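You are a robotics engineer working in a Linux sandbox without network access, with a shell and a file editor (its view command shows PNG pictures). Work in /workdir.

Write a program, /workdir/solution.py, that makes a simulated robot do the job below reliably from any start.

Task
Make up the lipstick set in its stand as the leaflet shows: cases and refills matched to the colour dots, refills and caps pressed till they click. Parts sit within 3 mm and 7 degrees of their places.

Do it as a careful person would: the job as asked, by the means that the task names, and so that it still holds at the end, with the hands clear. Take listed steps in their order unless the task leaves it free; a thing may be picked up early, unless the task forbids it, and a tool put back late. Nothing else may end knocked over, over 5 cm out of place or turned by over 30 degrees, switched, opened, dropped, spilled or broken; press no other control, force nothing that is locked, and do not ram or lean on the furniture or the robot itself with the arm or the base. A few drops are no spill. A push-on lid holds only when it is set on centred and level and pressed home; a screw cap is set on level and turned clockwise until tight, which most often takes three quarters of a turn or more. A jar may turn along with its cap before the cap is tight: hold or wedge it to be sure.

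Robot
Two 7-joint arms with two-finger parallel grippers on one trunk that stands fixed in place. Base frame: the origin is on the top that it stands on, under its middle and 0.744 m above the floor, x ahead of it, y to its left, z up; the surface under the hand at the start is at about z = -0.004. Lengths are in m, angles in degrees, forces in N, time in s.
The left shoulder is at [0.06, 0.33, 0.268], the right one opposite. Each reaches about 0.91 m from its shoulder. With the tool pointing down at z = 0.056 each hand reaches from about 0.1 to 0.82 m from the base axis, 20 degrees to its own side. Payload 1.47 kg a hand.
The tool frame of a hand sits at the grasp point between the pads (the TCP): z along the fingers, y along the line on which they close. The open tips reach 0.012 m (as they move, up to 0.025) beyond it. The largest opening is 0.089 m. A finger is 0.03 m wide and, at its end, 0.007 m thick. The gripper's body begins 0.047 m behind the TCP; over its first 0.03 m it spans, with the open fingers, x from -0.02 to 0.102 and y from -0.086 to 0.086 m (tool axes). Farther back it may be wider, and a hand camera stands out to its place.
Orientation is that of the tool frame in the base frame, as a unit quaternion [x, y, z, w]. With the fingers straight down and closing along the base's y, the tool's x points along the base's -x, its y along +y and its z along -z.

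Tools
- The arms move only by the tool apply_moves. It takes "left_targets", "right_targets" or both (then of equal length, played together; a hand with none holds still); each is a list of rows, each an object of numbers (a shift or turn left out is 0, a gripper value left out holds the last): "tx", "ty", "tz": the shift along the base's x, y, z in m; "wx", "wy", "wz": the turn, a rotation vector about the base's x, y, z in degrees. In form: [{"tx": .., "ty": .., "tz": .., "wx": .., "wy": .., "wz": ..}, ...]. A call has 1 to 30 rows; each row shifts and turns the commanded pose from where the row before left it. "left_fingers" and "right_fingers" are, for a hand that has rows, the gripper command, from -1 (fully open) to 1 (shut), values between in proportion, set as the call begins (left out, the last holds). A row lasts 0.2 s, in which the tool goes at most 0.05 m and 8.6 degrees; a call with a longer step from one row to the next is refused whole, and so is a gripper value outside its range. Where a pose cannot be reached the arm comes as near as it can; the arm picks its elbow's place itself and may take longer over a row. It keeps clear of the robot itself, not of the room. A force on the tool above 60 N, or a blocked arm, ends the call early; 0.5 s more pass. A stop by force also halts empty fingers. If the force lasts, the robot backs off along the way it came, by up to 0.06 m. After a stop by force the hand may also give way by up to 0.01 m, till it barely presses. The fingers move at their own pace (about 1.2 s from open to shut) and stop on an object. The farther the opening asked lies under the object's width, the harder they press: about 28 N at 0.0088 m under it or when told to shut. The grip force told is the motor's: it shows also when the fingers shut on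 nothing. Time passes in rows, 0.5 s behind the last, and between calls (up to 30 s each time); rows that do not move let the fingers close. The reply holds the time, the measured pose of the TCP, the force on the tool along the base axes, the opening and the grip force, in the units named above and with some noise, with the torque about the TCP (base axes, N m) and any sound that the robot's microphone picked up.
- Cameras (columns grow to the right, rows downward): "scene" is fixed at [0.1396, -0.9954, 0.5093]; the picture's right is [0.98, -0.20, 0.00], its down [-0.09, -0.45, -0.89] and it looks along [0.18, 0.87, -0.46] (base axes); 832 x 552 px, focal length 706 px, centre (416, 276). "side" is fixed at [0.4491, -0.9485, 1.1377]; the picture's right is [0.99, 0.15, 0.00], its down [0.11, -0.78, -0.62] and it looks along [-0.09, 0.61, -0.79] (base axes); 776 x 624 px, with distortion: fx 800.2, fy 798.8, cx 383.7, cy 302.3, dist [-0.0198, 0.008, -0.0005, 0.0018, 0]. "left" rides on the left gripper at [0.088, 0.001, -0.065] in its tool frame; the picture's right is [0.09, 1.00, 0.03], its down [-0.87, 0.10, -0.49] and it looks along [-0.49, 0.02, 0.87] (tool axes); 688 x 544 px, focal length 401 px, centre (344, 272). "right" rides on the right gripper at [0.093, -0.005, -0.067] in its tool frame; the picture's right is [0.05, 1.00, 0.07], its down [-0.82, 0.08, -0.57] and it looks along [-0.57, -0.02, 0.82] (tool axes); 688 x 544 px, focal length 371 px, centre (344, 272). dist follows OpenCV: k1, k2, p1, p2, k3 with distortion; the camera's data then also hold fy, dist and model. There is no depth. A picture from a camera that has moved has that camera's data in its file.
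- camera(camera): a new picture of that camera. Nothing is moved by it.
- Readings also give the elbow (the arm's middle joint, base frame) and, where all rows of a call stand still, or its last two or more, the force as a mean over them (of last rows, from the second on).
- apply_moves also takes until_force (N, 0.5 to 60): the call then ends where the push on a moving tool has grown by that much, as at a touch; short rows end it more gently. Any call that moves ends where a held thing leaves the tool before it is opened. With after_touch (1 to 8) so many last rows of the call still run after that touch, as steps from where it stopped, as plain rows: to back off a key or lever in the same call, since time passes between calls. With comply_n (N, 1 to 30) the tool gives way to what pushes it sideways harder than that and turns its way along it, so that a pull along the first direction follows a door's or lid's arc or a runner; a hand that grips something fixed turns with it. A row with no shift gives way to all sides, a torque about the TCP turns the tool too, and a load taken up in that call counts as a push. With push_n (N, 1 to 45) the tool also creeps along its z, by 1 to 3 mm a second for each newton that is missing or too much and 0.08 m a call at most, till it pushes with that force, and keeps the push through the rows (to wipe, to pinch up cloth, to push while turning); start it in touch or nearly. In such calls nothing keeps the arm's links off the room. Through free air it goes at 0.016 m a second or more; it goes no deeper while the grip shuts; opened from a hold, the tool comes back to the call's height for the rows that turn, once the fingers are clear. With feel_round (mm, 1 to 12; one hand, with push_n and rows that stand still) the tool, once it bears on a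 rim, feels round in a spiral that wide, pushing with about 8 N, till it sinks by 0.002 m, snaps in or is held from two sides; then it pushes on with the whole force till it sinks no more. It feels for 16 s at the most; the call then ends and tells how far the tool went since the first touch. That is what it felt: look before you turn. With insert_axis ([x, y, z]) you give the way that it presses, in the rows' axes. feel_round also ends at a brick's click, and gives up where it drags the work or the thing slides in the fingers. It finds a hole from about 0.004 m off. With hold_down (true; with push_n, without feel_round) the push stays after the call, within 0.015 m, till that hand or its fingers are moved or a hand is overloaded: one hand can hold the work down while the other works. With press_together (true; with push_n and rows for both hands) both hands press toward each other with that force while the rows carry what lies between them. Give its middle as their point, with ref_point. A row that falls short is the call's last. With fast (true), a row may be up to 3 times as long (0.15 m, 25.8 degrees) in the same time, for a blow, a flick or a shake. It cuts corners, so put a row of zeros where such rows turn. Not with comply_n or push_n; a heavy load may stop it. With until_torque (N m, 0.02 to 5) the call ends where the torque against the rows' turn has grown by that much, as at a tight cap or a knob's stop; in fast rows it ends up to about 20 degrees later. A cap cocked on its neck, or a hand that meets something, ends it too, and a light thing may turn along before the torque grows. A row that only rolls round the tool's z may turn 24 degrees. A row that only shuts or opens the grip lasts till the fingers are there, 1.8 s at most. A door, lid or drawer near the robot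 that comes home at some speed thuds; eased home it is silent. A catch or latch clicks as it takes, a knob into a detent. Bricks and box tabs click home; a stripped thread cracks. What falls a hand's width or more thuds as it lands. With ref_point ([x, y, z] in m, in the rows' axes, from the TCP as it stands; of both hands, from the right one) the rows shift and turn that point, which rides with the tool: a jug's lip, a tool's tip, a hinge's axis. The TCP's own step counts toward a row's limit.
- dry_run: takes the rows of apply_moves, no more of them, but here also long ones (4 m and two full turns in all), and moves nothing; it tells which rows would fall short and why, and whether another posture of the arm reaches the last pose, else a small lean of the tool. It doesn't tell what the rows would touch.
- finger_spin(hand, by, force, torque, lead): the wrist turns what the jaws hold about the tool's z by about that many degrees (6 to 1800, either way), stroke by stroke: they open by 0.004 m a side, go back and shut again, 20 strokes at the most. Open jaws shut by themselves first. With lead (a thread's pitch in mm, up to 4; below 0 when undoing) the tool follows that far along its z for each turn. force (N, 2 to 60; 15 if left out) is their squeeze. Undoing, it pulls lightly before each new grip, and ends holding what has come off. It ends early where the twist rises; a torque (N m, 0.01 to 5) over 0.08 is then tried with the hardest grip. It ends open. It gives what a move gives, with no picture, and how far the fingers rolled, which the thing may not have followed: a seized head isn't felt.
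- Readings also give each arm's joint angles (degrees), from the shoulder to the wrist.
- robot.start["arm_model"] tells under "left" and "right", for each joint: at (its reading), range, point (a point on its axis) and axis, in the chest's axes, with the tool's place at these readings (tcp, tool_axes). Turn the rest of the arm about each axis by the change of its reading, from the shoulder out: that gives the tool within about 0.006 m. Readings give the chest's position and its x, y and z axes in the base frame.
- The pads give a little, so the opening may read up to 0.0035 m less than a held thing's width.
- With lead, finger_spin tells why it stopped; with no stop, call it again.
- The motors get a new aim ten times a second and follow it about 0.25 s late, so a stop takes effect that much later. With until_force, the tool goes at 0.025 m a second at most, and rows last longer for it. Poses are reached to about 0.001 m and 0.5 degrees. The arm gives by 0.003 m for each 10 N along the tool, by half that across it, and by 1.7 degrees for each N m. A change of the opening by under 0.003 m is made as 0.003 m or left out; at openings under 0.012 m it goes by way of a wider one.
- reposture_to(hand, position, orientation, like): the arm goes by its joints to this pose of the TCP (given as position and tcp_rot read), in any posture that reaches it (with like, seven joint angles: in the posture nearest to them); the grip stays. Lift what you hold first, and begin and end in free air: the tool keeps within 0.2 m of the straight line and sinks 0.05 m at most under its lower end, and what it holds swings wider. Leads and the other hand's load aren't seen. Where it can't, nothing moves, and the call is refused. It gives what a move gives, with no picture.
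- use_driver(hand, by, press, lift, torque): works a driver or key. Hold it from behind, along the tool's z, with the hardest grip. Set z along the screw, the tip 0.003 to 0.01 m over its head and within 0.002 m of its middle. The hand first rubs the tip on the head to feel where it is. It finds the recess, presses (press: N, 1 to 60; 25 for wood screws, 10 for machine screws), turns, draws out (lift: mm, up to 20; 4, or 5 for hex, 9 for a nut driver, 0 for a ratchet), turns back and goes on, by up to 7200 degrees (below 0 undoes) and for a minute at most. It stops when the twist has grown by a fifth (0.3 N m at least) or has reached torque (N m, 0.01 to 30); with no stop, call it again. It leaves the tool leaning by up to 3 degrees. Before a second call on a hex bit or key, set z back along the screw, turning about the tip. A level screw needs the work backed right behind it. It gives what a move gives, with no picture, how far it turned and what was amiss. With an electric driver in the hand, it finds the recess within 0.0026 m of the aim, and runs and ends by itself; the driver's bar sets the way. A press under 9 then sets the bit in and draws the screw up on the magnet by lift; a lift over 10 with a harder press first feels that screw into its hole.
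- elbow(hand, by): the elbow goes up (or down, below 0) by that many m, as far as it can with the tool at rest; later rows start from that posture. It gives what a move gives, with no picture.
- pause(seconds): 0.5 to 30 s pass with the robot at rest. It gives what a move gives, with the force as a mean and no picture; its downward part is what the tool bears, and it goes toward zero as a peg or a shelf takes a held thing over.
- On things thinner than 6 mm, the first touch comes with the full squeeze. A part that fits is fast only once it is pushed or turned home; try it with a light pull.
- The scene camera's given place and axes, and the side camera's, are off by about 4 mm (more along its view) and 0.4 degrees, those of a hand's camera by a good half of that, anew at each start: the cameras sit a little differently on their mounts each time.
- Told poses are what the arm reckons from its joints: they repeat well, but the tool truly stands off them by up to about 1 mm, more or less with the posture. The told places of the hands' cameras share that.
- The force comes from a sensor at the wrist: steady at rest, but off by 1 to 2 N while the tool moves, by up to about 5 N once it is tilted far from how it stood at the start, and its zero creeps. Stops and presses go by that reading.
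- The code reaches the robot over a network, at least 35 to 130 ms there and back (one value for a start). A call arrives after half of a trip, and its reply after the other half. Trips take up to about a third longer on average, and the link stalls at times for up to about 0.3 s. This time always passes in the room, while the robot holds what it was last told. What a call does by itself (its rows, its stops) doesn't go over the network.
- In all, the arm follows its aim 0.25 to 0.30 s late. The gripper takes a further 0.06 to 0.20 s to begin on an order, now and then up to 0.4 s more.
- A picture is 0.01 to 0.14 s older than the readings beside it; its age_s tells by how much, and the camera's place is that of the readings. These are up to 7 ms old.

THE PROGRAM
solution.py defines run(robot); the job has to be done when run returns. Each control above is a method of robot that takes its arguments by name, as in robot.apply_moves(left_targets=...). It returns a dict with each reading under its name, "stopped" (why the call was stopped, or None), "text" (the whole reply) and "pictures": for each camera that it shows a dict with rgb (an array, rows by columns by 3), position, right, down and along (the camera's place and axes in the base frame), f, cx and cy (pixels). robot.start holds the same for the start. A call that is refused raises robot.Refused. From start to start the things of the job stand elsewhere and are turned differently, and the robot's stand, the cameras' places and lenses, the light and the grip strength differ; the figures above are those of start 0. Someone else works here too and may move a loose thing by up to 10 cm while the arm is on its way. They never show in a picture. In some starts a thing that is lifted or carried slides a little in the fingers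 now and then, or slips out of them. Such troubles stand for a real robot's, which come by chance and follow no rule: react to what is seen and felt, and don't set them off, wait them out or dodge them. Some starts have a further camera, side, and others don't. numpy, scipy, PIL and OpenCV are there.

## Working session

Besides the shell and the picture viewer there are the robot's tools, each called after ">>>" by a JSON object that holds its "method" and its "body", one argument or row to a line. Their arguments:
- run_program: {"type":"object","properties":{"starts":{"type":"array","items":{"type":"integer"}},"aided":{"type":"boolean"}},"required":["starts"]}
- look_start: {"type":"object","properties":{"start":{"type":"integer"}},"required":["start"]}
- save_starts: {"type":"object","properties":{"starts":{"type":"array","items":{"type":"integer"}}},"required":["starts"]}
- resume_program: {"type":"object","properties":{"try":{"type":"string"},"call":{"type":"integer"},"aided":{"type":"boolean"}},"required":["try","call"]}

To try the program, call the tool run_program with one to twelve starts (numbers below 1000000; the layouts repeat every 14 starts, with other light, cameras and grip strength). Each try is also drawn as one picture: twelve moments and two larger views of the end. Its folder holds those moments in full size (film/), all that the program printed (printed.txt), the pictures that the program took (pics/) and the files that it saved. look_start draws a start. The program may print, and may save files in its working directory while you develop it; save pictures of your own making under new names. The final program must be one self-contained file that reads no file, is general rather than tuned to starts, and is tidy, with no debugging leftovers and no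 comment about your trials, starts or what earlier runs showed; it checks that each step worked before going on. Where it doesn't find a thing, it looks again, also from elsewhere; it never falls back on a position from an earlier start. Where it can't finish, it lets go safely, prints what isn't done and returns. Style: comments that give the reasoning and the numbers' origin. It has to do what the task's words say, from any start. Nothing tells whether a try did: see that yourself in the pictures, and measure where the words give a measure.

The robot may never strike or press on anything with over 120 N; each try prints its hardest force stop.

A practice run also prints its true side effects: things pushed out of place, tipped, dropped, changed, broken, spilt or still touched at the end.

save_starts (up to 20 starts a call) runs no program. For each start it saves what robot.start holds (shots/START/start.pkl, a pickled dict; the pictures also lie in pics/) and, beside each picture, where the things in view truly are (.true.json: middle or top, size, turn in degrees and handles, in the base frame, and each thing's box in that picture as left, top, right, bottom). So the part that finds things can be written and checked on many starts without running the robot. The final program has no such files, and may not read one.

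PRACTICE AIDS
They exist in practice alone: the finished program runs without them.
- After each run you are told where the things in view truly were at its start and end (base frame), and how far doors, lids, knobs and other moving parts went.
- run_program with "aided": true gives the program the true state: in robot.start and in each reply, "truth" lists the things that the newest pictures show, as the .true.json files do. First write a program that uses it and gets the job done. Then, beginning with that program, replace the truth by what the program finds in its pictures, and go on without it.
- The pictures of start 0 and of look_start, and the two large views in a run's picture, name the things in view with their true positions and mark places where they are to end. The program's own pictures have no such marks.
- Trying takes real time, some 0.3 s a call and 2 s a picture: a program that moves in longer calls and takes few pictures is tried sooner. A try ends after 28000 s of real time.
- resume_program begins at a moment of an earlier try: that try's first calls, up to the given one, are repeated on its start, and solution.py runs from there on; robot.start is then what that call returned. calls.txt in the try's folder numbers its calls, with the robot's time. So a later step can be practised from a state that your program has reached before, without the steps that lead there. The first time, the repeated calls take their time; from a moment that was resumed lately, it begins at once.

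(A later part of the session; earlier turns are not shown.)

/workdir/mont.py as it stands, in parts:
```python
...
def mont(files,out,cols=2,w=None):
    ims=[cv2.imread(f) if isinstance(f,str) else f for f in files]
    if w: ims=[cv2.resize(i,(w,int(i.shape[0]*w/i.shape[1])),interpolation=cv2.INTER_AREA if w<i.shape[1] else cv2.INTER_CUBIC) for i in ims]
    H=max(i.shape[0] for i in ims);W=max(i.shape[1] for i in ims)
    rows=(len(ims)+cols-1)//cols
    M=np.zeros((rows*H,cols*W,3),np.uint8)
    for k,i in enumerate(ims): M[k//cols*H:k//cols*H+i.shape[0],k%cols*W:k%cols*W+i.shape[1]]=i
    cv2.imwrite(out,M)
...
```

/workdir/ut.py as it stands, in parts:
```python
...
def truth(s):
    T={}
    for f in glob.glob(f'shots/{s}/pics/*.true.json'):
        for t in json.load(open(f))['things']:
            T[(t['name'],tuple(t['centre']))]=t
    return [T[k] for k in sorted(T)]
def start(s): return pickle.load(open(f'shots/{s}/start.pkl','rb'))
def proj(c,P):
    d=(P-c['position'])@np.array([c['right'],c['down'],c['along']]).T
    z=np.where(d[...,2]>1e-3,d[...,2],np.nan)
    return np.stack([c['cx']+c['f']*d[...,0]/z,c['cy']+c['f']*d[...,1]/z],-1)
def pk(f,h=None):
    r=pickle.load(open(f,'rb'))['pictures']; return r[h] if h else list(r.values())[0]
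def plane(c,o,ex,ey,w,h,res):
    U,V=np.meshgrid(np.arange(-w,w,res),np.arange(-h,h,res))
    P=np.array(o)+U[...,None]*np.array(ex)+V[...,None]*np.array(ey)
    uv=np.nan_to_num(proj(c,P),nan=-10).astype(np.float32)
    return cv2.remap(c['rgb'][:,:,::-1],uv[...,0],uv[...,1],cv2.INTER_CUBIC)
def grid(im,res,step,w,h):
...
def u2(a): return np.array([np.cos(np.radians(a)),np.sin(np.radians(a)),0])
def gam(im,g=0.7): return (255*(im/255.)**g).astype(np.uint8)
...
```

```bash
cd /workdir && cat src/b_picture.py build.py ut.py t_room.py
```

```text
# --------------------------------------------------------------------------- pictures

class Picture:
    """A camera picture with its projection.

    Colours are kept as logarithms, so that exposure and colour cast are mere offsets.
    """

    def __init__(self, shot, correction=(0, 0, 0)):
        self.rgb = np.asarray(shot['rgb'], np.float32)
        self.origin = np.asarray(shot['position'], float) + correction
        self.axes = np.array([shot['right'], shot['down'], shot['along']], float)
        self.f, self.centre = shot['f'], np.array([shot['cx'], shot['cy']]) - 0.5
        # The 8 grey levels added keep the grain in black areas from looking like colour.
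        self.log = np.log(cv2.GaussianBlur(self.rgb, (0, 0), 0.9) + 8)
        self.hidden = np.zeros(self.rgb.shape[:2], np.uint8)

    def project(self, points):
        local = (points - self.origin) @ self.axes.T
        return self.centre + self.f * local[..., :2] / np.maximum(local[..., 2:], 1e-3)

    def rays(self, pixels):
        local = (np.asarray(pixels, float) - self.centre) / self.f
        return unit(local @ self.axes[:2] + self.axes[2])

    def on_level(self, pixels, z):
        rays = self.rays(pixels)
        return self.origin + rays * (z - self.origin[2]) / np.minimum(rays[..., 2:], -1e-3)

    def read(self, image, pixels, outside=0):
        """Interpolated values of an image of this picture's size."""
        flat = np.clip(pixels, -9, 9999).reshape(-1, 2).astype(np.float32)
        count = len(flat)
        rows = np.resize(flat, (count // 512 + 1, 512, 2))     # remap takes no very long rows
        values = cv2.remap(image, rows, None, cv2.INTER_LINEAR, borderValue=(outside,) * 4)
        return values.reshape((-1,) + image.shape[2:])[:count].reshape(pixels.shape[:-1] + image.shape[2:])

    def shows(self, pixels):
        return self.read(self.hidden, pixels, outside=255) == 0

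    def hide(self, corners):
        """Leave out what lies behind the convex body with these corners."""
        corners = corners[(corners - self.origin) @ self.axes[2] > .01]
        if len(corners) > 2:
            pixels = np.clip(self.project(corners), -2e4, 2e4).round().astype(np.int32)
            cv2.fillConvexPoly(self.hidden, cv2.convexHull(pixels), 255)

    def hide_spheres(self, spheres):
        ring = np.linspace(0, 2 * np.pi, 12, endpoint=False)[:, None]
        for centre, radius in zip(spheres[:, :3], spheres[:, 3]):
            ray = centre - self.origin
            if ray @ self.axes[2] > .3 * length(ray) > .4 * radius:
                a = unit(np.cross(ray, self.axes[0]))
                b = unit(np.cross(ray, a))
                self.hide(centre + (1.1 * radius + .001) * (np.cos(ring) * a + np.sin(ring) * b))

    def step_across(self, points, outward, reach=2.5):
        """Colour just inside an edge less that just outside, and where that can be seen."""
        pixels = self.project(points)
        step = reach * unit(self.project(points + 1e-4 * outward) - pixels)
        change = self.read(self.log, pixels - step) - self.read(self.log, pixels + step)
        return change, self.shows(pixels - step) & self.shows(pixels + step)


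@dataclass
class Block:
    """A box that stands level: the middle of its underside, its turn and its size."""
    foot: np.ndarray
    yaw: float
    size: np.ndarray

    def to_world(self, local):
        return self.foot + np.asarray(local) @ turn(2, self.yaw).T

    def to_local(self, points):
        return (points - self.foot) @ turn(2, self.yaw)

    def corners(self, margin=0.):
        return self.to_world(grid((-.5, .5), (-.5, .5), (0, 1)) * (self.size + [2 * margin, 2 * margin, 0]))

    def inset(self, points):
        """How far points lie inside the outline seen from above."""
        return (self.size[:2] / 2 - np.abs(self.to_local(points)[..., :2])).min(-1)

    def distance(self, points):
        over = np.abs(self.to_local(points) - Z * self.size[2] / 2) - self.size / 2
        return length(np.maximum(over, 0)) + np.minimum(over.max(-1), 0)


class Easel(Block):
    """The leaflet: a board that leans from the near lower edge to the far upper one."""

    def corners(self, margin=0.):
        wedge = np.array([(x, y, z) for x, z in ((-.5, 0), (.5, 0), (.5, 1), (.4, 1)) for y in (-.5, .5)])
        return self.to_world(wedge * (self.size + [2 * margin, 2 * margin, margin]))

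    def distance(self, points):
        board = unit(np.array([-self.size[2], 0, self.size[0]]))
        return np.maximum(super().distance(points), (self.to_local(points) - Z * self.size[2] / 2) @ board)


# --------------------------------------------------------------------------- the room

EASEL_SIZE = np.array([.185, .403, .255])


def find_table(pictures):
    """The table's outline, from the long straight edges that all pictures agree on.

    It stands in a corner, with walls just behind its far and its left edge. The arms'
    feet stand on it and it measures about 0.8 by 1.25 m, which bounds the search.
    """
    step = .005
    offsets = np.arange(-1.0, 1.0, step)
    best = None
    for yaw in np.arange(-24, 24.1, 1.5) * DEG:
        total, edges = 0, []
        for axis, span, (low, high), (short, long) in (
                (0, np.arange(-.7, .7, .02), (.55, .90), (.72, .88)),
                (1, np.arange(-.05, .7, .012), (.37, .95), (1.17, 1.33))):
            normal, along = turn(2, yaw).T[[axis, 1 - axis]]
            points = offsets[:, None, None] * normal + span[:, None] * along
            votes = np.zeros(len(offsets))
            for picture in pictures:
                across, seen = picture.step_across(points, normal)
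                lengthwise, _ = picture.step_across(points, along)
                # A change of 0.15 counts in full: length shall win over strength.
                sharp = np.clip((length(across) - 1.5 * length(lengthwise) - .04) / .15, 0, 1)
                share = (sharp * seen).sum(1) / (seen.sum(1) + 20)
                # The cameras' errors and the unknown height spread an edge by 15 mm.
                votes += ndimage.maximum_filter1d(share, 7) + .3 * share
            far = np.argmax(votes * ((offsets > low) & (offsets < high)))
            width = offsets[far] - offsets
            near = np.argmax((votes + 1) * ((width > short) & (width < long)))
            total += votes[far] + .5 * votes[near]
            edges.append(offsets[[near, far]])
        if best is None or total > best[0]:
            best = total, yaw, np.array(edges)
    _, yaw, edges = best
    return Block(turn(2, yaw) @ np.r_[edges.mean(1), 0], yaw, np.r_[edges[:, 1] - edges[:, 0], 0])


def find_easel(pictures):
    """The leaflet's place: where its outline is lighter inside than outside."""
    t = np.linspace(.05, .95, 8)[:, None]
    corners = np.array([(-.5, -.5, 0), (-.5, .5, 0), (.5, .5, 1), (.5, -.5, 1)]) * EASEL_SIZE
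    outline = np.vstack([a + t * (b - a) for a, b in zip(corners, np.roll(corners, -1, 0))])
    inward = np.repeat(unit(np.roll(corners, 1, 0) - corners), len(t), 0)

    def best_of(poses, reach):
        score = 0
        sides = [(outline + s * reach * inward) @ turn(2, -poses[:, 2]) * poses[:, 3, None, None]
                 + (poses[:, :3] * [1, 1, 0])[:, None] for s in (1, -1)]
        for picture in pictures:
            inside, outside = (picture.project(side) for side in sides)
            paper = cv2.morphologyEx(picture.log.min(2), cv2.MORPH_CLOSE, np.ones((7, 7)))
            lighter = np.clip(picture.read(paper, inside) - picture.read(paper, outside), -.3, .3)
            score = score + ((lighter - .05) * (picture.shows(inside) & picture.shows(outside))).sum(1)
        return poses[np.argmax(score)]

    pose = best_of(grid(np.arange(.38, .8, .015), np.arange(-.5, .55, .02),
                        np.arange(-40, 41, 5) * DEG, [1.]), .02)
    for reach in (.010, .005):
        near = np.linspace(-2, 2, 7) * reach
        pose = best_of(pose + grid(near, near, 4 * near, 2 * near[::2]), reach)
    return Easel(np.r_[pose[:2], 0], pose[2], EASEL_SIZE * pose[3])


import glob,sys
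s=''.join(open(f).read() for f in sorted(glob.glob('src/*.py')))
open('lib.py','w').write(s)
if len(sys.argv)>1:
    for f in sys.argv[1:]:
        if f!='final': s+='\n'+open(f).read()
    open('solution.py','w').write(s.rstrip()+'\n')
import json,glob,pickle,numpy as np,cv2
from mont import mont
def truth(s):
    T={}
    for f in glob.glob(f'shots/{s}/pics/*.true.json'):
        for t in json.load(open(f))['things']:
            T[(t['name'],tuple(t['centre']))]=t
    return [T[k] for k in sorted(T)]
def start(s): return pickle.load(open(f'shots/{s}/start.pkl','rb'))
def proj(c,P):
    d=(P-c['position'])@np.array([c['right'],c['down'],c['along']]).T
    z=np.where(d[...,2]>1e-3,d[...,2],np.nan)
    return np.stack([c['cx']+c['f']*d[...,0]/z,c['cy']+c['f']*d[...,1]/z],-1)
def pk(f,h=None):
    r=pickle.load(open(f,'rb'))['pictures']; return r[h] if h else list(r.values())[0]
def plane(c,o,ex,ey,w,h,res):
    U,V=np.meshgrid(np.arange(-w,w,res),np.arange(-h,h,res))
    P=np.array(o)+U[...,None]*np.array(ex)+V[...,None]*np.array(ey)
    uv=np.nan_to_num(proj(c,P),nan=-10).astype(np.float32)
    return cv2.remap(c['rgb'][:,:,::-1],uv[...,0],uv[...,1],cv2.INTER_CUBIC)
def grid(im,res,step,w,h):
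    im=im.copy()
    for k in range(-50,51):
        x=int(round((k*step+w)/res)); y=int(round((k*step+h)/res))
        cv2.line(im,(x,0),(x,12 if k else 30),(0,255,0),1); cv2.line(im,(0,y),(12 if k else 30,y),(0,255,0),1)
        for j in range(-50,51):
            yy=int(round((j*step+h)/res))
            if 0<=x<im.shape[1] and 0<=yy<im.shape[0]: cv2.circle(im,(x,yy),1,(0,255,0),-1)
    return im
def u2(a): return np.array([np.cos(np.radians(a)),np.sin(np.radians(a)),0])
def gam(im,g=0.7): return (255*(im/255.)**g).astype(np.uint8)
from scipy.spatial.transform import Rotation as Rot
def pst(f,h):
    st=pickle.load(open(f,'rb'))['st']; return np.array(st[h+'_position']),Rot.from_quat(st[h+'_tcp_rot']).as_matrix()
from ut import *
import lib as L,time,sys
ims=[]
for s in sorted(map(int,__import__('os').listdir('shots')),key=lambda s:(s%14,s)):
    st=start(s); pics=[]
    sp=[L.MAST_SPHERES]
    for h in L.HANDS:
        q=np.radians(st[h+'_joint angles']); F=L.link_frames(q); p,R=L.tool_pose(h,q); hs=L.hand_spheres(.089)
        sp+=[np.array([np.r_[(F[k][0]@c[:3]+F[k][1])*L.MIRROR[h],c[3]] for k,c in zip(L.ARM_LINKS,L.ARM_SPHERES)]),np.c_[hs[:,:3]@R.T+p,hs[:,3]]]
    for c in ('scene','left','right'):
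        P=L.Picture(st['pictures'][c]); P.hide_spheres(np.vstack(sp)); pics.append(P)
    t=time.time(); T=L.find_table(pics); t1=time.time(); E=L.find_easel(pics)
    tr=[x for x in truth(s) if 'leaf' in x['name']]
    print(s,round(np.degrees(T.yaw),1),(T.foot@L.turn(2,T.yaw)+T.size/2).round(3)[:2],T.size.round(3)[:2],((E.foot-tr[0]['centre'])[:2].round(3),round(np.degrees(E.yaw)-90-tr[0]['yaw']),round(E.size[1]-tr[0]['size'][0],3)) if tr else E.foot.round(3))
    if s<14:
        im=pics[0].rgb[:,:,::-1].astype(np.uint8).copy()
        for C,col in ((T.corners()[[0,2,6,4]],(0,255,0)),(E.corners()[[0,1,5,4]],(0,0,255))):
            pts=np.vstack([np.linspace(a,b,30) for a,b in zip(C,np.roll(C,-1,0))])
            for u in pics[0].project(pts): cv2.circle(im,tuple(map(int,np.clip(u,-99,2000))),3,col,-1)
        ims.append(im)
print(t1-t,time.time()-t1)
mont(ims,'v/a.png',5,380)
```

View /workdir/start0/pics/000_scene.png

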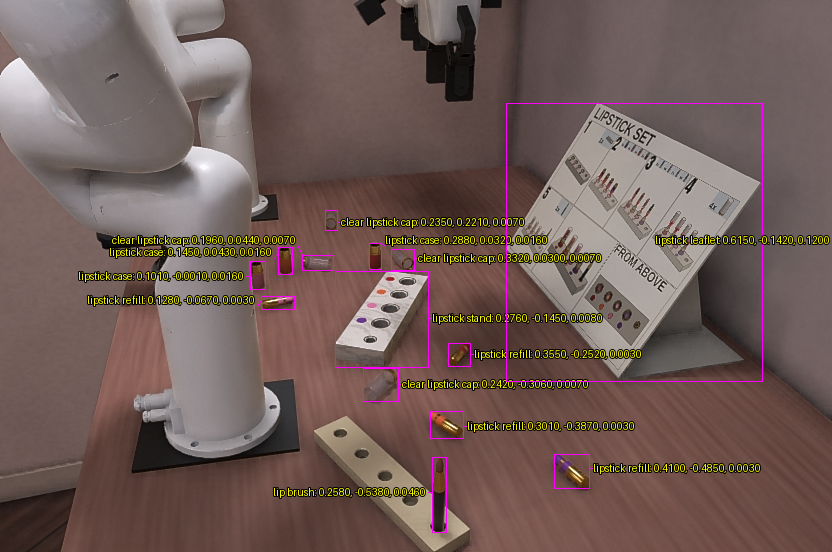

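```bash
cd /workdir && cat base1.py mont.py sh.py show.py; python show.py | head -220 | cut -c1-200 | head -60; python - <<'E'
import json
print(json.dumps(json.load(open('shots/0/pics/000_scene.true.json')))[:1500])
E
```

```text
Rot=Rotation
DOWN=np.diag([-1.,1,-1])
def rz(a): return turn(2,np.radians(a))
def ry(a): return turn(1,np.radians(a))
def rx(a): return turn(0,np.radians(a))
def u2(a): return np.array([np.cos(np.radians(a)),np.sin(np.radians(a)),0])
Z=np.array([0,0,1.])
np.set_printoptions(precision=4,suppress=True,linewidth=170)
class B:
    def __init__(s,robot):
        s.r=robot; s.st=robot.start; s.cmd={h:s.pose(h) for h in MIRROR}
    def pose(s,h): return np.array(s.st[h+'_position']),Rot.from_quat(s.st[h+'_tcp_rot']).as_matrix()
    def say(s,h,tag):
        p1,R1=s.pose(h);p,R=s.cmd[h]; st=s.st
        print(tag,h[0],p1,'err',np.round((p1-p)*1000,1),round(np.linalg.norm(Rot.from_matrix(R@R1.T).as_rotvec(degrees=True)),1),'F',st[h+'_contact_force'],'w',st[h+'_grip_width'],st[h+'_gripper_force'],[l[:200] for l in st['text'].split('\n') if not l.startswith(('left_','right_','chest','clock','left joints','right joints','stops so','hardest'))] or '')
    def rp(s,h,p,R,like=None):
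        p=np.array(p,float); Q=postures(h,p,R); q0=np.radians(s.st[h+'_joint angles'] if like is None else like)
        q=Q[np.argmin(((Q-q0)**2).sum(1)+Q[:,2]**2)]
        s.st=s.r.reposture_to(hand=h,position=p.tolist(),orientation=Rot.from_matrix(R).as_quat().tolist(),like=np.degrees(q).tolist())
        s.cmd[h]=(p,R); print('rp',np.degrees(q).round(0),np.round(s.st[h+'_joint angles']-np.degrees(q),0),s.st['stopped'] or ''); s.cmd[h]=s.pose(h)
    def go(s,h,p,R=None,v=0.03,w=8,f=None,still=0,say=False,**kw):
        p0,R0=s.cmd[h]; R=R0 if R is None else R; p=np.array(p,float); d=p-p0; rv=Rot.from_matrix(R@R0.T).as_rotvec(degrees=True)
        n=int(max(1,np.ceil(np.linalg.norm(d)/v),np.ceil(np.linalg.norm(rv)/w)))
        row=dict(zip(('tx','ty','tz','wx','wy','wz'),map(float,np.r_[d,rv]/n)))
        if f is not None: kw[h+'_fingers']=1-2*f/0.089
        s.st=s.r.apply_moves(**{h+'_targets':[row]*n+[{}]*still},**kw); s.cmd[h]=(p,R)
        if say or (s.st['stopped'] and 'as was asked' not in s.st['stopped']): s.say(h,say or 'go')
        if s.st['stopped']: s.cmd[h]=s.pose(h)
    def by(s,h,d,**kw): s.go(h,s.cmd[h][0]+d,**kw)
    def grip(s,h,f): s.go(h,s.cmd[h][0],f=f,still=2,say='grip')
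    def pic(s,c,name):
        r=s.r.camera(camera=c); r['st']={k:v for k,v in s.st.items() if k!='pictures'}; pickle.dump(r,open(name+'.pkl','wb')); return r
import cv2,numpy as np,sys
def mont(files,out,cols=2,w=None):
    ims=[cv2.imread(f) if isinstance(f,str) else f for f in files]
    if w: ims=[cv2.resize(i,(w,int(i.shape[0]*w/i.shape[1])),interpolation=cv2.INTER_AREA if w<i.shape[1] else cv2.INTER_CUBIC) for i in ims]
    H=max(i.shape[0] for i in ims);W=max(i.shape[1] for i in ims)
    rows=(len(ims)+cols-1)//cols
    M=np.zeros((rows*H,cols*W,3),np.uint8)
    for k,i in enumerate(ims): M[k//cols*H:k//cols*H+i.shape[0],k%cols*W:k%cols*W+i.shape[1]]=i
    cv2.imwrite(out,M)
if __name__=='__main__':
    mont(sys.argv[4:],sys.argv[1],int(sys.argv[2]),int(sys.argv[3]) or None)
from ut import *
import sys
d=sorted(glob.glob('runs/%03d_*'%int(sys.argv[1])))[0]+'/'
mont([gam(pk(d+n+'.pkl')['rgb'][100:460,160:528,::-1],0.8) for n in sys.argv[2:]],'v/a.png',5)
import json,glob,pickle
for s in range(14):
    T={}
    for f in glob.glob(f'shots/{s}/pics/*.true.json'):
        for t in json.load(open(f))['things']:
            T[(t['name'],tuple(t['centre']))]=t
    st=pickle.load(open(f'shots/{s}/start.pkl','rb'))
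    print('==',s, st['left_position'], st['right_position'], {k:(v['position'],v['rgb'].shape,v['f']) for k,v in st['pictures'].items()})
    for k in sorted(T):
        t=T[k]; print('  ',t['name'],t['centre'],t['size'],t['yaw'],t['tilt'],t['foot_top_z'], {a:b for a,b in t.items() if a not in ('name','centre','size','yaw','tilt','foot_top_z','box')} or '')
== 0 [0.3737, 0.1167, 0.342] [0.3507, -0.1739, 0.3348] {'scene': (array([ 0.1396, -0.9954,  0.5093]), (552, 832, 3), 706.5), 'right': (array([ 0.2585, -0.1781,  0.4012]), (544, 688, 3), 370.9), 'left'
   clear lipstick cap [0.196, 0.044, 0.007] [0.021, 0.021, 0.045] -28.0 90 [-0.004, 0.017] 
   clear lipstick cap [0.235, 0.221, 0.007] [0.021, 0.021, 0.045] 83.0 90 [-0.004, 0.017] 
   clear lipstick cap [0.242, -0.306, 0.007] [0.021, 0.021, 0.045] -134.0 90 [-0.004, 0.017] 
   clear lipstick cap [0.332, 0.03, 0.007] [0.021, 0.021, 0.045] 108.0 90 [-0.004, 0.017] 
   lip brush [0.258, -0.538, 0.046] [0.011, 0.011, 0.09] 173.0 0 [0.001, 0.091] 
   lipstick case [0.057, 0.204, 0.016] [0.02, 0.02, 0.039] -54.0 0 [-0.004, 0.036] 
   lipstick case [0.101, -0.001, 0.016] [0.02, 0.02, 0.039] -143.0 0 [-0.004, 0.036] 
   lipstick case [0.145, 0.043, 0.016] [0.02, 0.02, 0.039] 52.0 0 [-0.004, 0.036] 
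   lipstick case [0.288, 0.032, 0.016] [0.02, 0.02, 0.039] -119.0 0 [-0.004, 0.036] 
   lipstick leaflet [0.615, -0.142, 0.12] [0.391, 0.18, 0.247] -88.0 0 [-0.004, 0.244] 
   lipstick refill [0.128, -0.067, 0.003] [0.013, 0.013, 0.045] 11.0 90 [-0.004, 0.009] 
   lipstick refill [0.301, -0.387, 0.003] [0.013, 0.013, 0.045] 124.0 90 [-0.004, 0.009] 
   lipstick refill [0.355, -0.252, 0.003] [0.013, 0.013, 0.045] 49.0 90 [-0.004, 0.009] 
   lipstick refill [0.41, -0.485, 0.003] [0.013, 0.013, 0.045] 111.0 90 [-0.004, 0.009] 
   lipstick stand [0.276, -0.145, 0.008] [0.216, 0.066, 0.024] -118.0 0 [-0.004, 0.021] 
== 1 [0.349, 0.5378, 0.3428] [0.3887, 0.0492, 0.2863] {'scene': (array([ 0.4061, -0.6516,  0.6133]), (552, 832, 3), 672.6), 'right': (array([0.2999, 0.0515, 0.3501]), (544, 688, 3), 398.2), 'left': (a
   clear lipstick cap [0.307, 0.433, 0.002] [0.021, 0.021, 0.044] 25.0 90 [-0.009, 0.012] 
   clear lipstick cap [0.35, 0.011, 0.002] [0.021, 0.021, 0.044] -32.0 90 [-0.009, 0.012] 
   clear lipstick cap [0.434, 0.388, 0.002] [0.021, 0.021, 0.044] 145.0 90 [-0.009, 0.012] 
   clear lipstick cap [0.503, 0.361, 0.002] [0.021, 0.021, 0.044] -90.0 90 [-0.009, 0.012] 
   lip brush [0.149, -0.156, 0.04] [0.011, 0.011, 0.089] -34.0 0 [-0.004, 0.085] 
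   lipstick case [0.35, 0.518, 0.011] [0.019, 0.019, 0.039] 48.0 0 [-0.009, 0.03] 
   lipstick case [0.362, 0.32, 0.011] [0.019, 0.019, 0.039] 85.0 0 [-0.009, 0.03] 
   lipstick case [0.481, 0.532, 0.011] [0.019, 0.019, 0.039] -65.0 0 [-0.009, 0.03] 
   lipstick case [0.581, 0.405, 0.011] [0.019, 0.019, 0.039] 74.0 0 [-0.009, 0.03] 
   lipstick leaflet [0.65, 0.112, 0.119] [0.404, 0.185, 0.255] -107.0 0 [-0.009, 0.247] 
   lipstick refill [0.127, -0.218, -0.002] [0.012, 0.012, 0.044] -140.0 90 [-0.009, 0.004] 
   lipstick refill [0.177, 0.118, -0.002] [0.012, 0.012, 0.044] 88.0 90 [-0.009, 0.004] 
   lipstick refill [0.296, 0.007, -0.002] [0.012, 0.012, 0.044] 101.0 90 [-0.009, 0.004] 
   lipstick refill [0.314, -0.191, -0.002] [0.012, 0.012, 0.044] 68.0 90 [-0.009, 0.004] 
   lipstick stand [0.299, 0.166, 0.003] [0.212, 0.065, 0.024] -114.0 0 [-0.009, 0.015] 
   refill holder [0.183, -0.082, -0.001] [0.203, 0.042, 0.015] -115.0 0 [-0.009, 0.006] 
== 2 [0.4315, 0.4736, 0.2854] [0.3894, 0.0413, 0.2889] {'scene': (array([-0.3445, -0.2909,  0.7076]), (552, 832, 3), 640.7), 'right': (array([0.2968, 0.0366, 0.3568]), (544, 688, 3), 358.1), 'left': (
   clear lipstick cap [0.382, 0.227, 0.006] [0.021, 0.021, 0.045] -163.0 90 [-0.005, 0.016] 
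   clear lipstick cap [0.438, 0.304, 0.006] [0.021, 0.021, 0.045] -90.0 90 [-0.005, 0.016] 
   clear lipstick cap [0.497, 0.295, 0.006] [0.021, 0.021, 0.045] 112.0 90 [-0.005, 0.016] 
   clear lipstick cap [0.559, 0.38, 0.006] [0.021, 0.021, 0.045] -6.0 90 [-0.005, 0.016] 
   lip brush [0.205, -0.205, 0.045] [0.011, 0.011, 0.091] 175.0 0 [0.0, 0.091] 
   lipstick case [0.134, 0.205, 0.015] [0.02, 0.02, 0.04] 147.0 0 [-0.005, 0.035] 
   lipstick case [0.322, 0.298, 0.015] [0.02, 0.02, 0.04] -109.0 0 [-0.005, 0.035] 
   lipstick case [0.352, 0.262, 0.015] [0.02, 0.02, 0.04] 16.0 0 [-0.005, 0.035] 
   lipstick case [0.437, 0.531, 0.015] [0.02, 0.02, 0.04] 90.0 0 [-0.005, 0.035] 
   lipstick leaflet [0.606, 0.041, 0.118] [0.391, 0.179, 0.247] -110.0 0 [-0.005, 0.242] 
   lipstick refill [0.065, -0.092, 0.001] [0.013, 0.013, 0.045] -77.0 90 [-0.005, 0.008] 
   lipstick refill [0.132, -0.042, 0.001] [0.013, 0.013, 0.045] 35.0 90 [-0.005, 0.008] 
   lipstick refill [0.171, -0.113, 0.001] [0.013, 0.013, 0.045] 121.0 90 [-0.005, 0.008] 
   lipstick refill [0.387, -0.068, 0.001] [0.013, 0.013, 0.045] 153.0 90 [-0.005, 0.008] 
   lipstick stand [0.294, 0.128, 0.007] [0.218, 0.066, 0.025] -57.0 0 [-0.005, 0.02] 
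   refill holder [0.227, -0.125, 0.003] [0.208, 0.043, 0.015] -105.0 0 [-0.005, 0.01] 
== 3 [0.0685, 0.7305, 0.2814] [0.4629, 0.0043, 0.2734] {'scene': (array([ 0.3829, -0.5742,  0.7017]), (552, 832, 3), 609.1), 'right': (array([0.3708, 0.0006, 0.3408]), (544, 688, 3), 349.8), 'left': (
   clear lipstick cap [0.22, 0.44, 0.002] [0.021, 0.021, 0.044] 16.0 90 [-0.009, 0.012] 
   clear lipstick cap [0.356, 0.336, 0.002] [0.021, 0.021, 0.044] -102.0 90 [-0.009, 0.012] 
   clear lipstick cap [0.443, 0.639, 0.002] [0.021, 0.021, 0.044] -127.0 90 [-0.009, 0.012] 
   clear lipstick cap [0.522, 0.517, 0.002] [0.021, 0.021, 0.044] -45.0 90 [-0.009, 0.012] 
   lip brush [0.309, -0.144, 0.041] [0.011, 0.011, 0.09] -23.0 0 [-0.004, 0.086] 
   lipstick case [0.221, 0.389, 0.011] [0.02, 0.02, 0.039] -97.0 0 [-0.009, 0.031] 
   lipstick case [0.313, 0.546, 0.011] [0.02, 0.02, 0.039] 172.0 0 [-0.009, 0.031] 
   lipstick case [0.392, 0.582, 0.011] [0.02, 0.02, 0.039] 121.0 0 [-0.009, 0.031] 
   lipstick case [0.417, 0.424, 0.011] [0.02, 0.02, 0.039] -98.0 0 [-0.009, 0.031] 
{"time_s": 0.0, "things": [{"name": "lipstick case", "centre": [0.288, 0.032, 0.016], "size": [0.02, 0.02, 0.039], "yaw": -119.0, "tilt": 0, "foot_top_z": [-0.004, 0.036], "box": [369, 243, 381, 269]}, {"name": "lipstick case", "centre": [0.145, 0.043, 0.016], "size": [0.02, 0.02, 0.039], "yaw": 52.0, "tilt": 0, "foot_top_z": [-0.004, 0.036], "box": [278, 247, 292, 274]}, {"name": "lipstick case", "centre": [0.101, -0.001, 0.016], "size": [0.02, 0.02, 0.039], "yaw": -143.0, "tilt": 0, "foot_top_z": [-0.004, 0.036], "box": [250, 261, 265, 289]}, {"name": "lipstick case", "centre": [0.057, 0.204, 0.016], "size": [0.02, 0.02, 0.039], "yaw": -54.0, "tilt": 0, "foot_top_z": [-0.004, 0.036]}, {"name": "lip brush", "centre":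 [0.258, -0.538, 0.046], "size": [0.011, 0.011, 0.09], "yaw": 173.0, "tilt": 0, "foot_top_z": [0.001, 0.091], "box": [432, 457, 446, 532]}, {"name": "lipstick refill", "centre": [0.355, -0.252, 0.003], "size": [0.013, 0.013, 0.045], "yaw": 49.0, "tilt": 90, "foot_top_z": [-0.004, 0.009], "box": [448, 343, 470, 366]}, {"name": "clear lipstick cap", "centre": [0.242, -0.306, 0.007], "size": [0.021, 0.021, 0.045], "yaw": -134.0, "tilt": 90, "foot_top_z": [-0.004, 0.017], "box": [363, 368, 398, 401]}, {"name": "lipstick refill", "centre": [0.301, -0.387, 0.003], "size": [0.013, 0.013, 0.045], "yaw": 124.0, "tilt": 90, "foot_top_z": [-0.004, 0.009], "box": [430, 411, 463, 438]}, {"name": "clear lipstick cap", "centre": [0.332, 0.03, 0.007], "size": [0.021, 0.021, 0.04
```

```bash
cd /workdir && cat > plan.py <<'E'
from ut import *
ims=[]
for s in range(14):
    im=np.full((330,500,3),255,np.uint8)
    P=lambda p:(int(250-(p[1]-.05)*360),int(290-p[0]*360))
    for y in (.33,-.33): cv2.circle(im,P((.06,y)),18,(150,150,150),-1)
    cv2.circle(im,P((-.01,0)),19,(150,150,150),-1)
    T={}
    for s2 in (s,s+14):
        for t in truth(s2): T[(t['name'],round(t['centre'][0],2),round(t['centre'][1],2))]=t
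    for t in T.values():
        c=np.array(t['centre']);u=u2(t['yaw']);v=u2(t['yaw']+90)
        n=t['name']
        if 'case' in n: cv2.circle(im,P(c),4,(0,0,255),-1)
        elif 'brush' in n: cv2.circle(im,P(c),3,(0,0,0),-1)
        elif 'cap' in n or n.endswith('refill'): cv2.arrowedLine(im,P(c-u*.022),P(c+u*.022),(255,100,0) if 'cap' in n else (0,160,200),2,tipLength=.4)
        else:
            a,b=t['size'][0]/2,t['size'][1]/2
            cv2.polylines(im,[np.array([P(c+i*a*u+j*b*v) for i,j in((1,1),(1,-1),(-1,-1),(-1,1))])],True,(0,0,0),1)
    st=start(s)
    for h in('left','right'): cv2.drawMarker(im,P(st[h+'_position']),(0,180,0))
    cv2.putText(im,str(s),(5,25),0,.8,(0,0,0),2); cv2.rectangle(im,(0,0),(499,329),(0,0,0))
    ims.append(im)
mont(ims,'v/a.png',4)
E
python plan.py; python - <<'E'
from ut import *
d='runs/002_start0/'
mont([pk(d+n+'.pkl')['rgb'][:,:,::-1] for n in ('stand0','refill0','cap0','case0')],'v/b.png',2)
E
```

```text
(no output)
```

View /workdir/v/a.png

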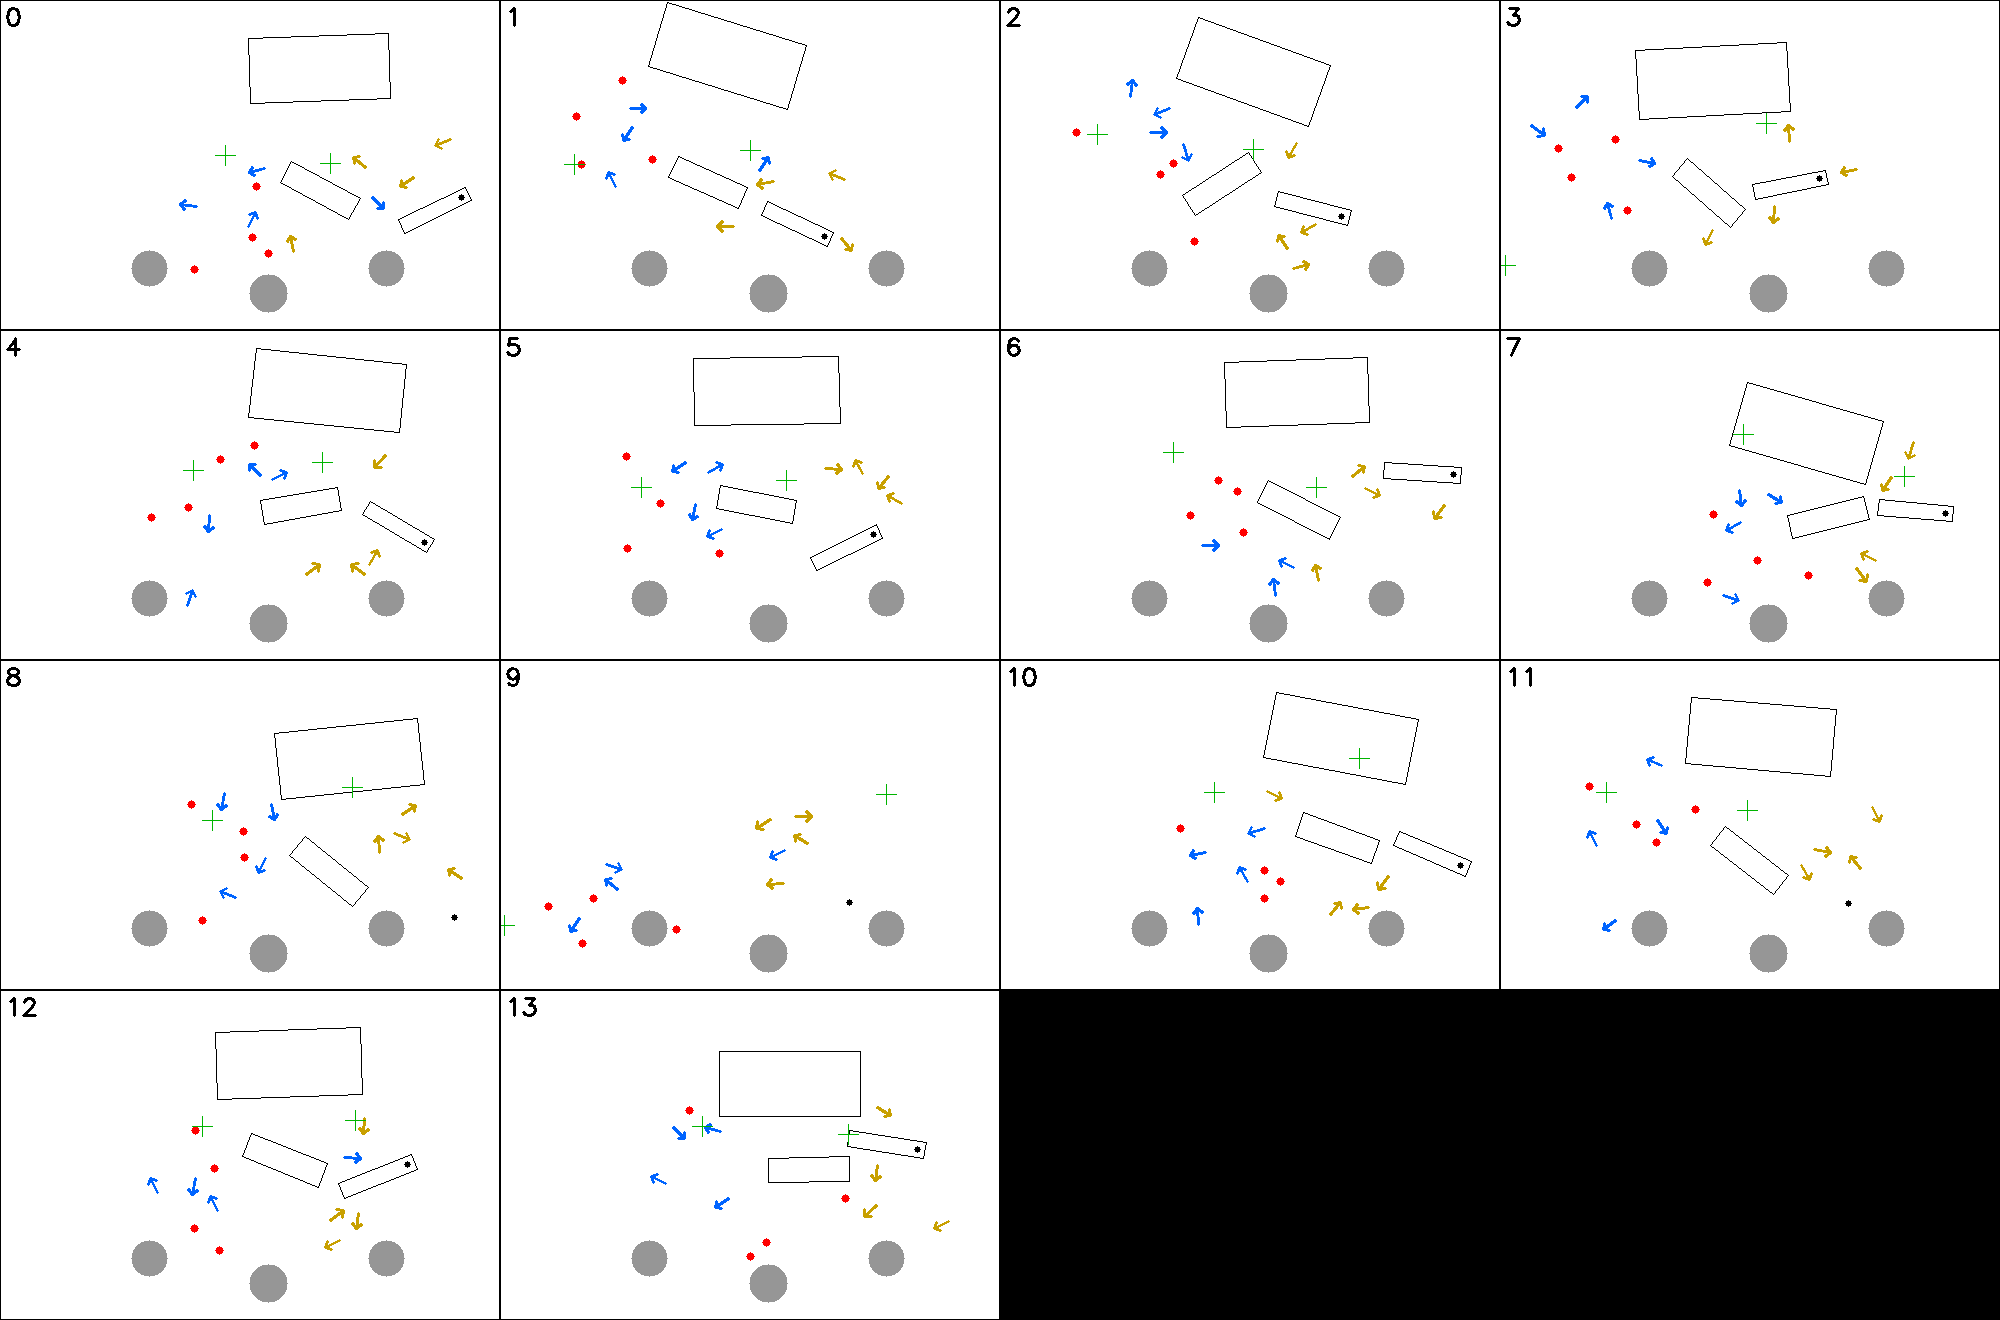

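View /workdir/v/b.png

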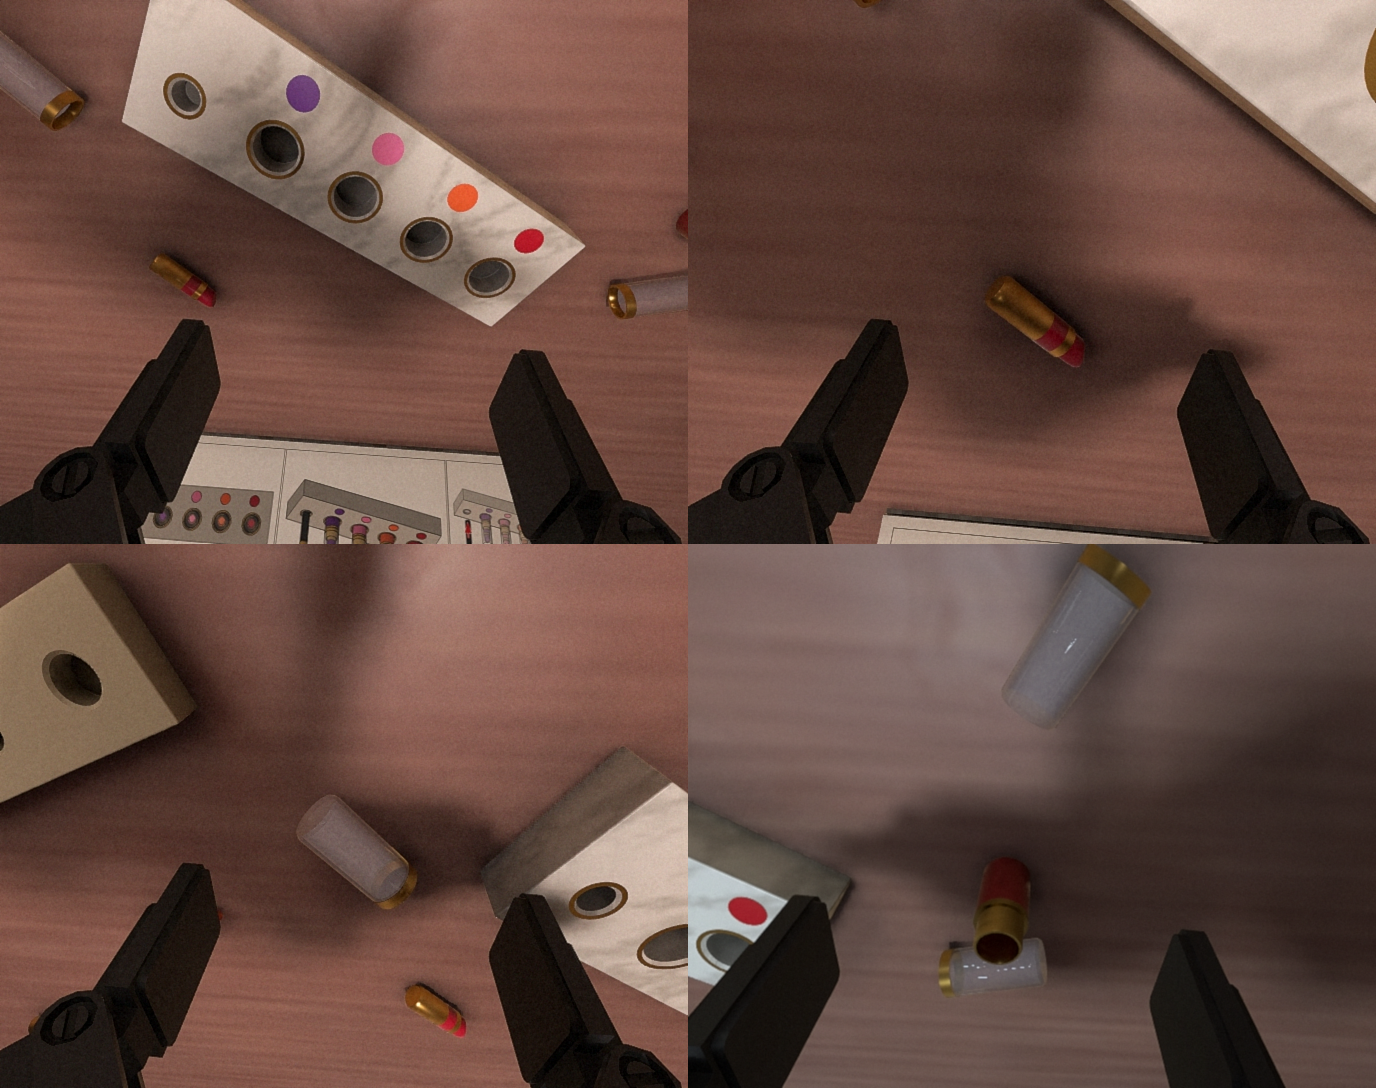

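```bash
cd /workdir && python - <<'E'
from ut import *
import os
cand=[]
for s in sorted(map(int,os.listdir('shots'))):
    st=start(s)
    for c,p in st['pictures'].items():
        for k,o in enumerate(([.06,-.33,0],[.06,.33,0],[0,0,0])):
            u=proj(p,np.array(o)+np.array([[0,0,0],[.07,.07,0],[.07,-.07,0]]))
            H,W=p['rgb'].shape[:2]
            if np.all((u>0)&(u<[W,H])): cand.append((k,np.linalg.norm(p['position']-o)/p['f'],s,c,o))
ims=[]
for k in range(3):
    for _,d,s,c,o in sorted(x for x in cand if x[0]==k)[:10:2]:
        p=start(s)['pictures'][c]
        im=grid(gam(plane(p,o,[0,-1,0],[-1,0,0],.13,.13,.0007)),.0007,.02,.13,.13); cv2.putText(im,f'{s}{c}',(40,30),0,.7,(255,255,0),2); ims.append(im)
mont(ims,'v/a.png',5)
E
```

```text
(no output)
```

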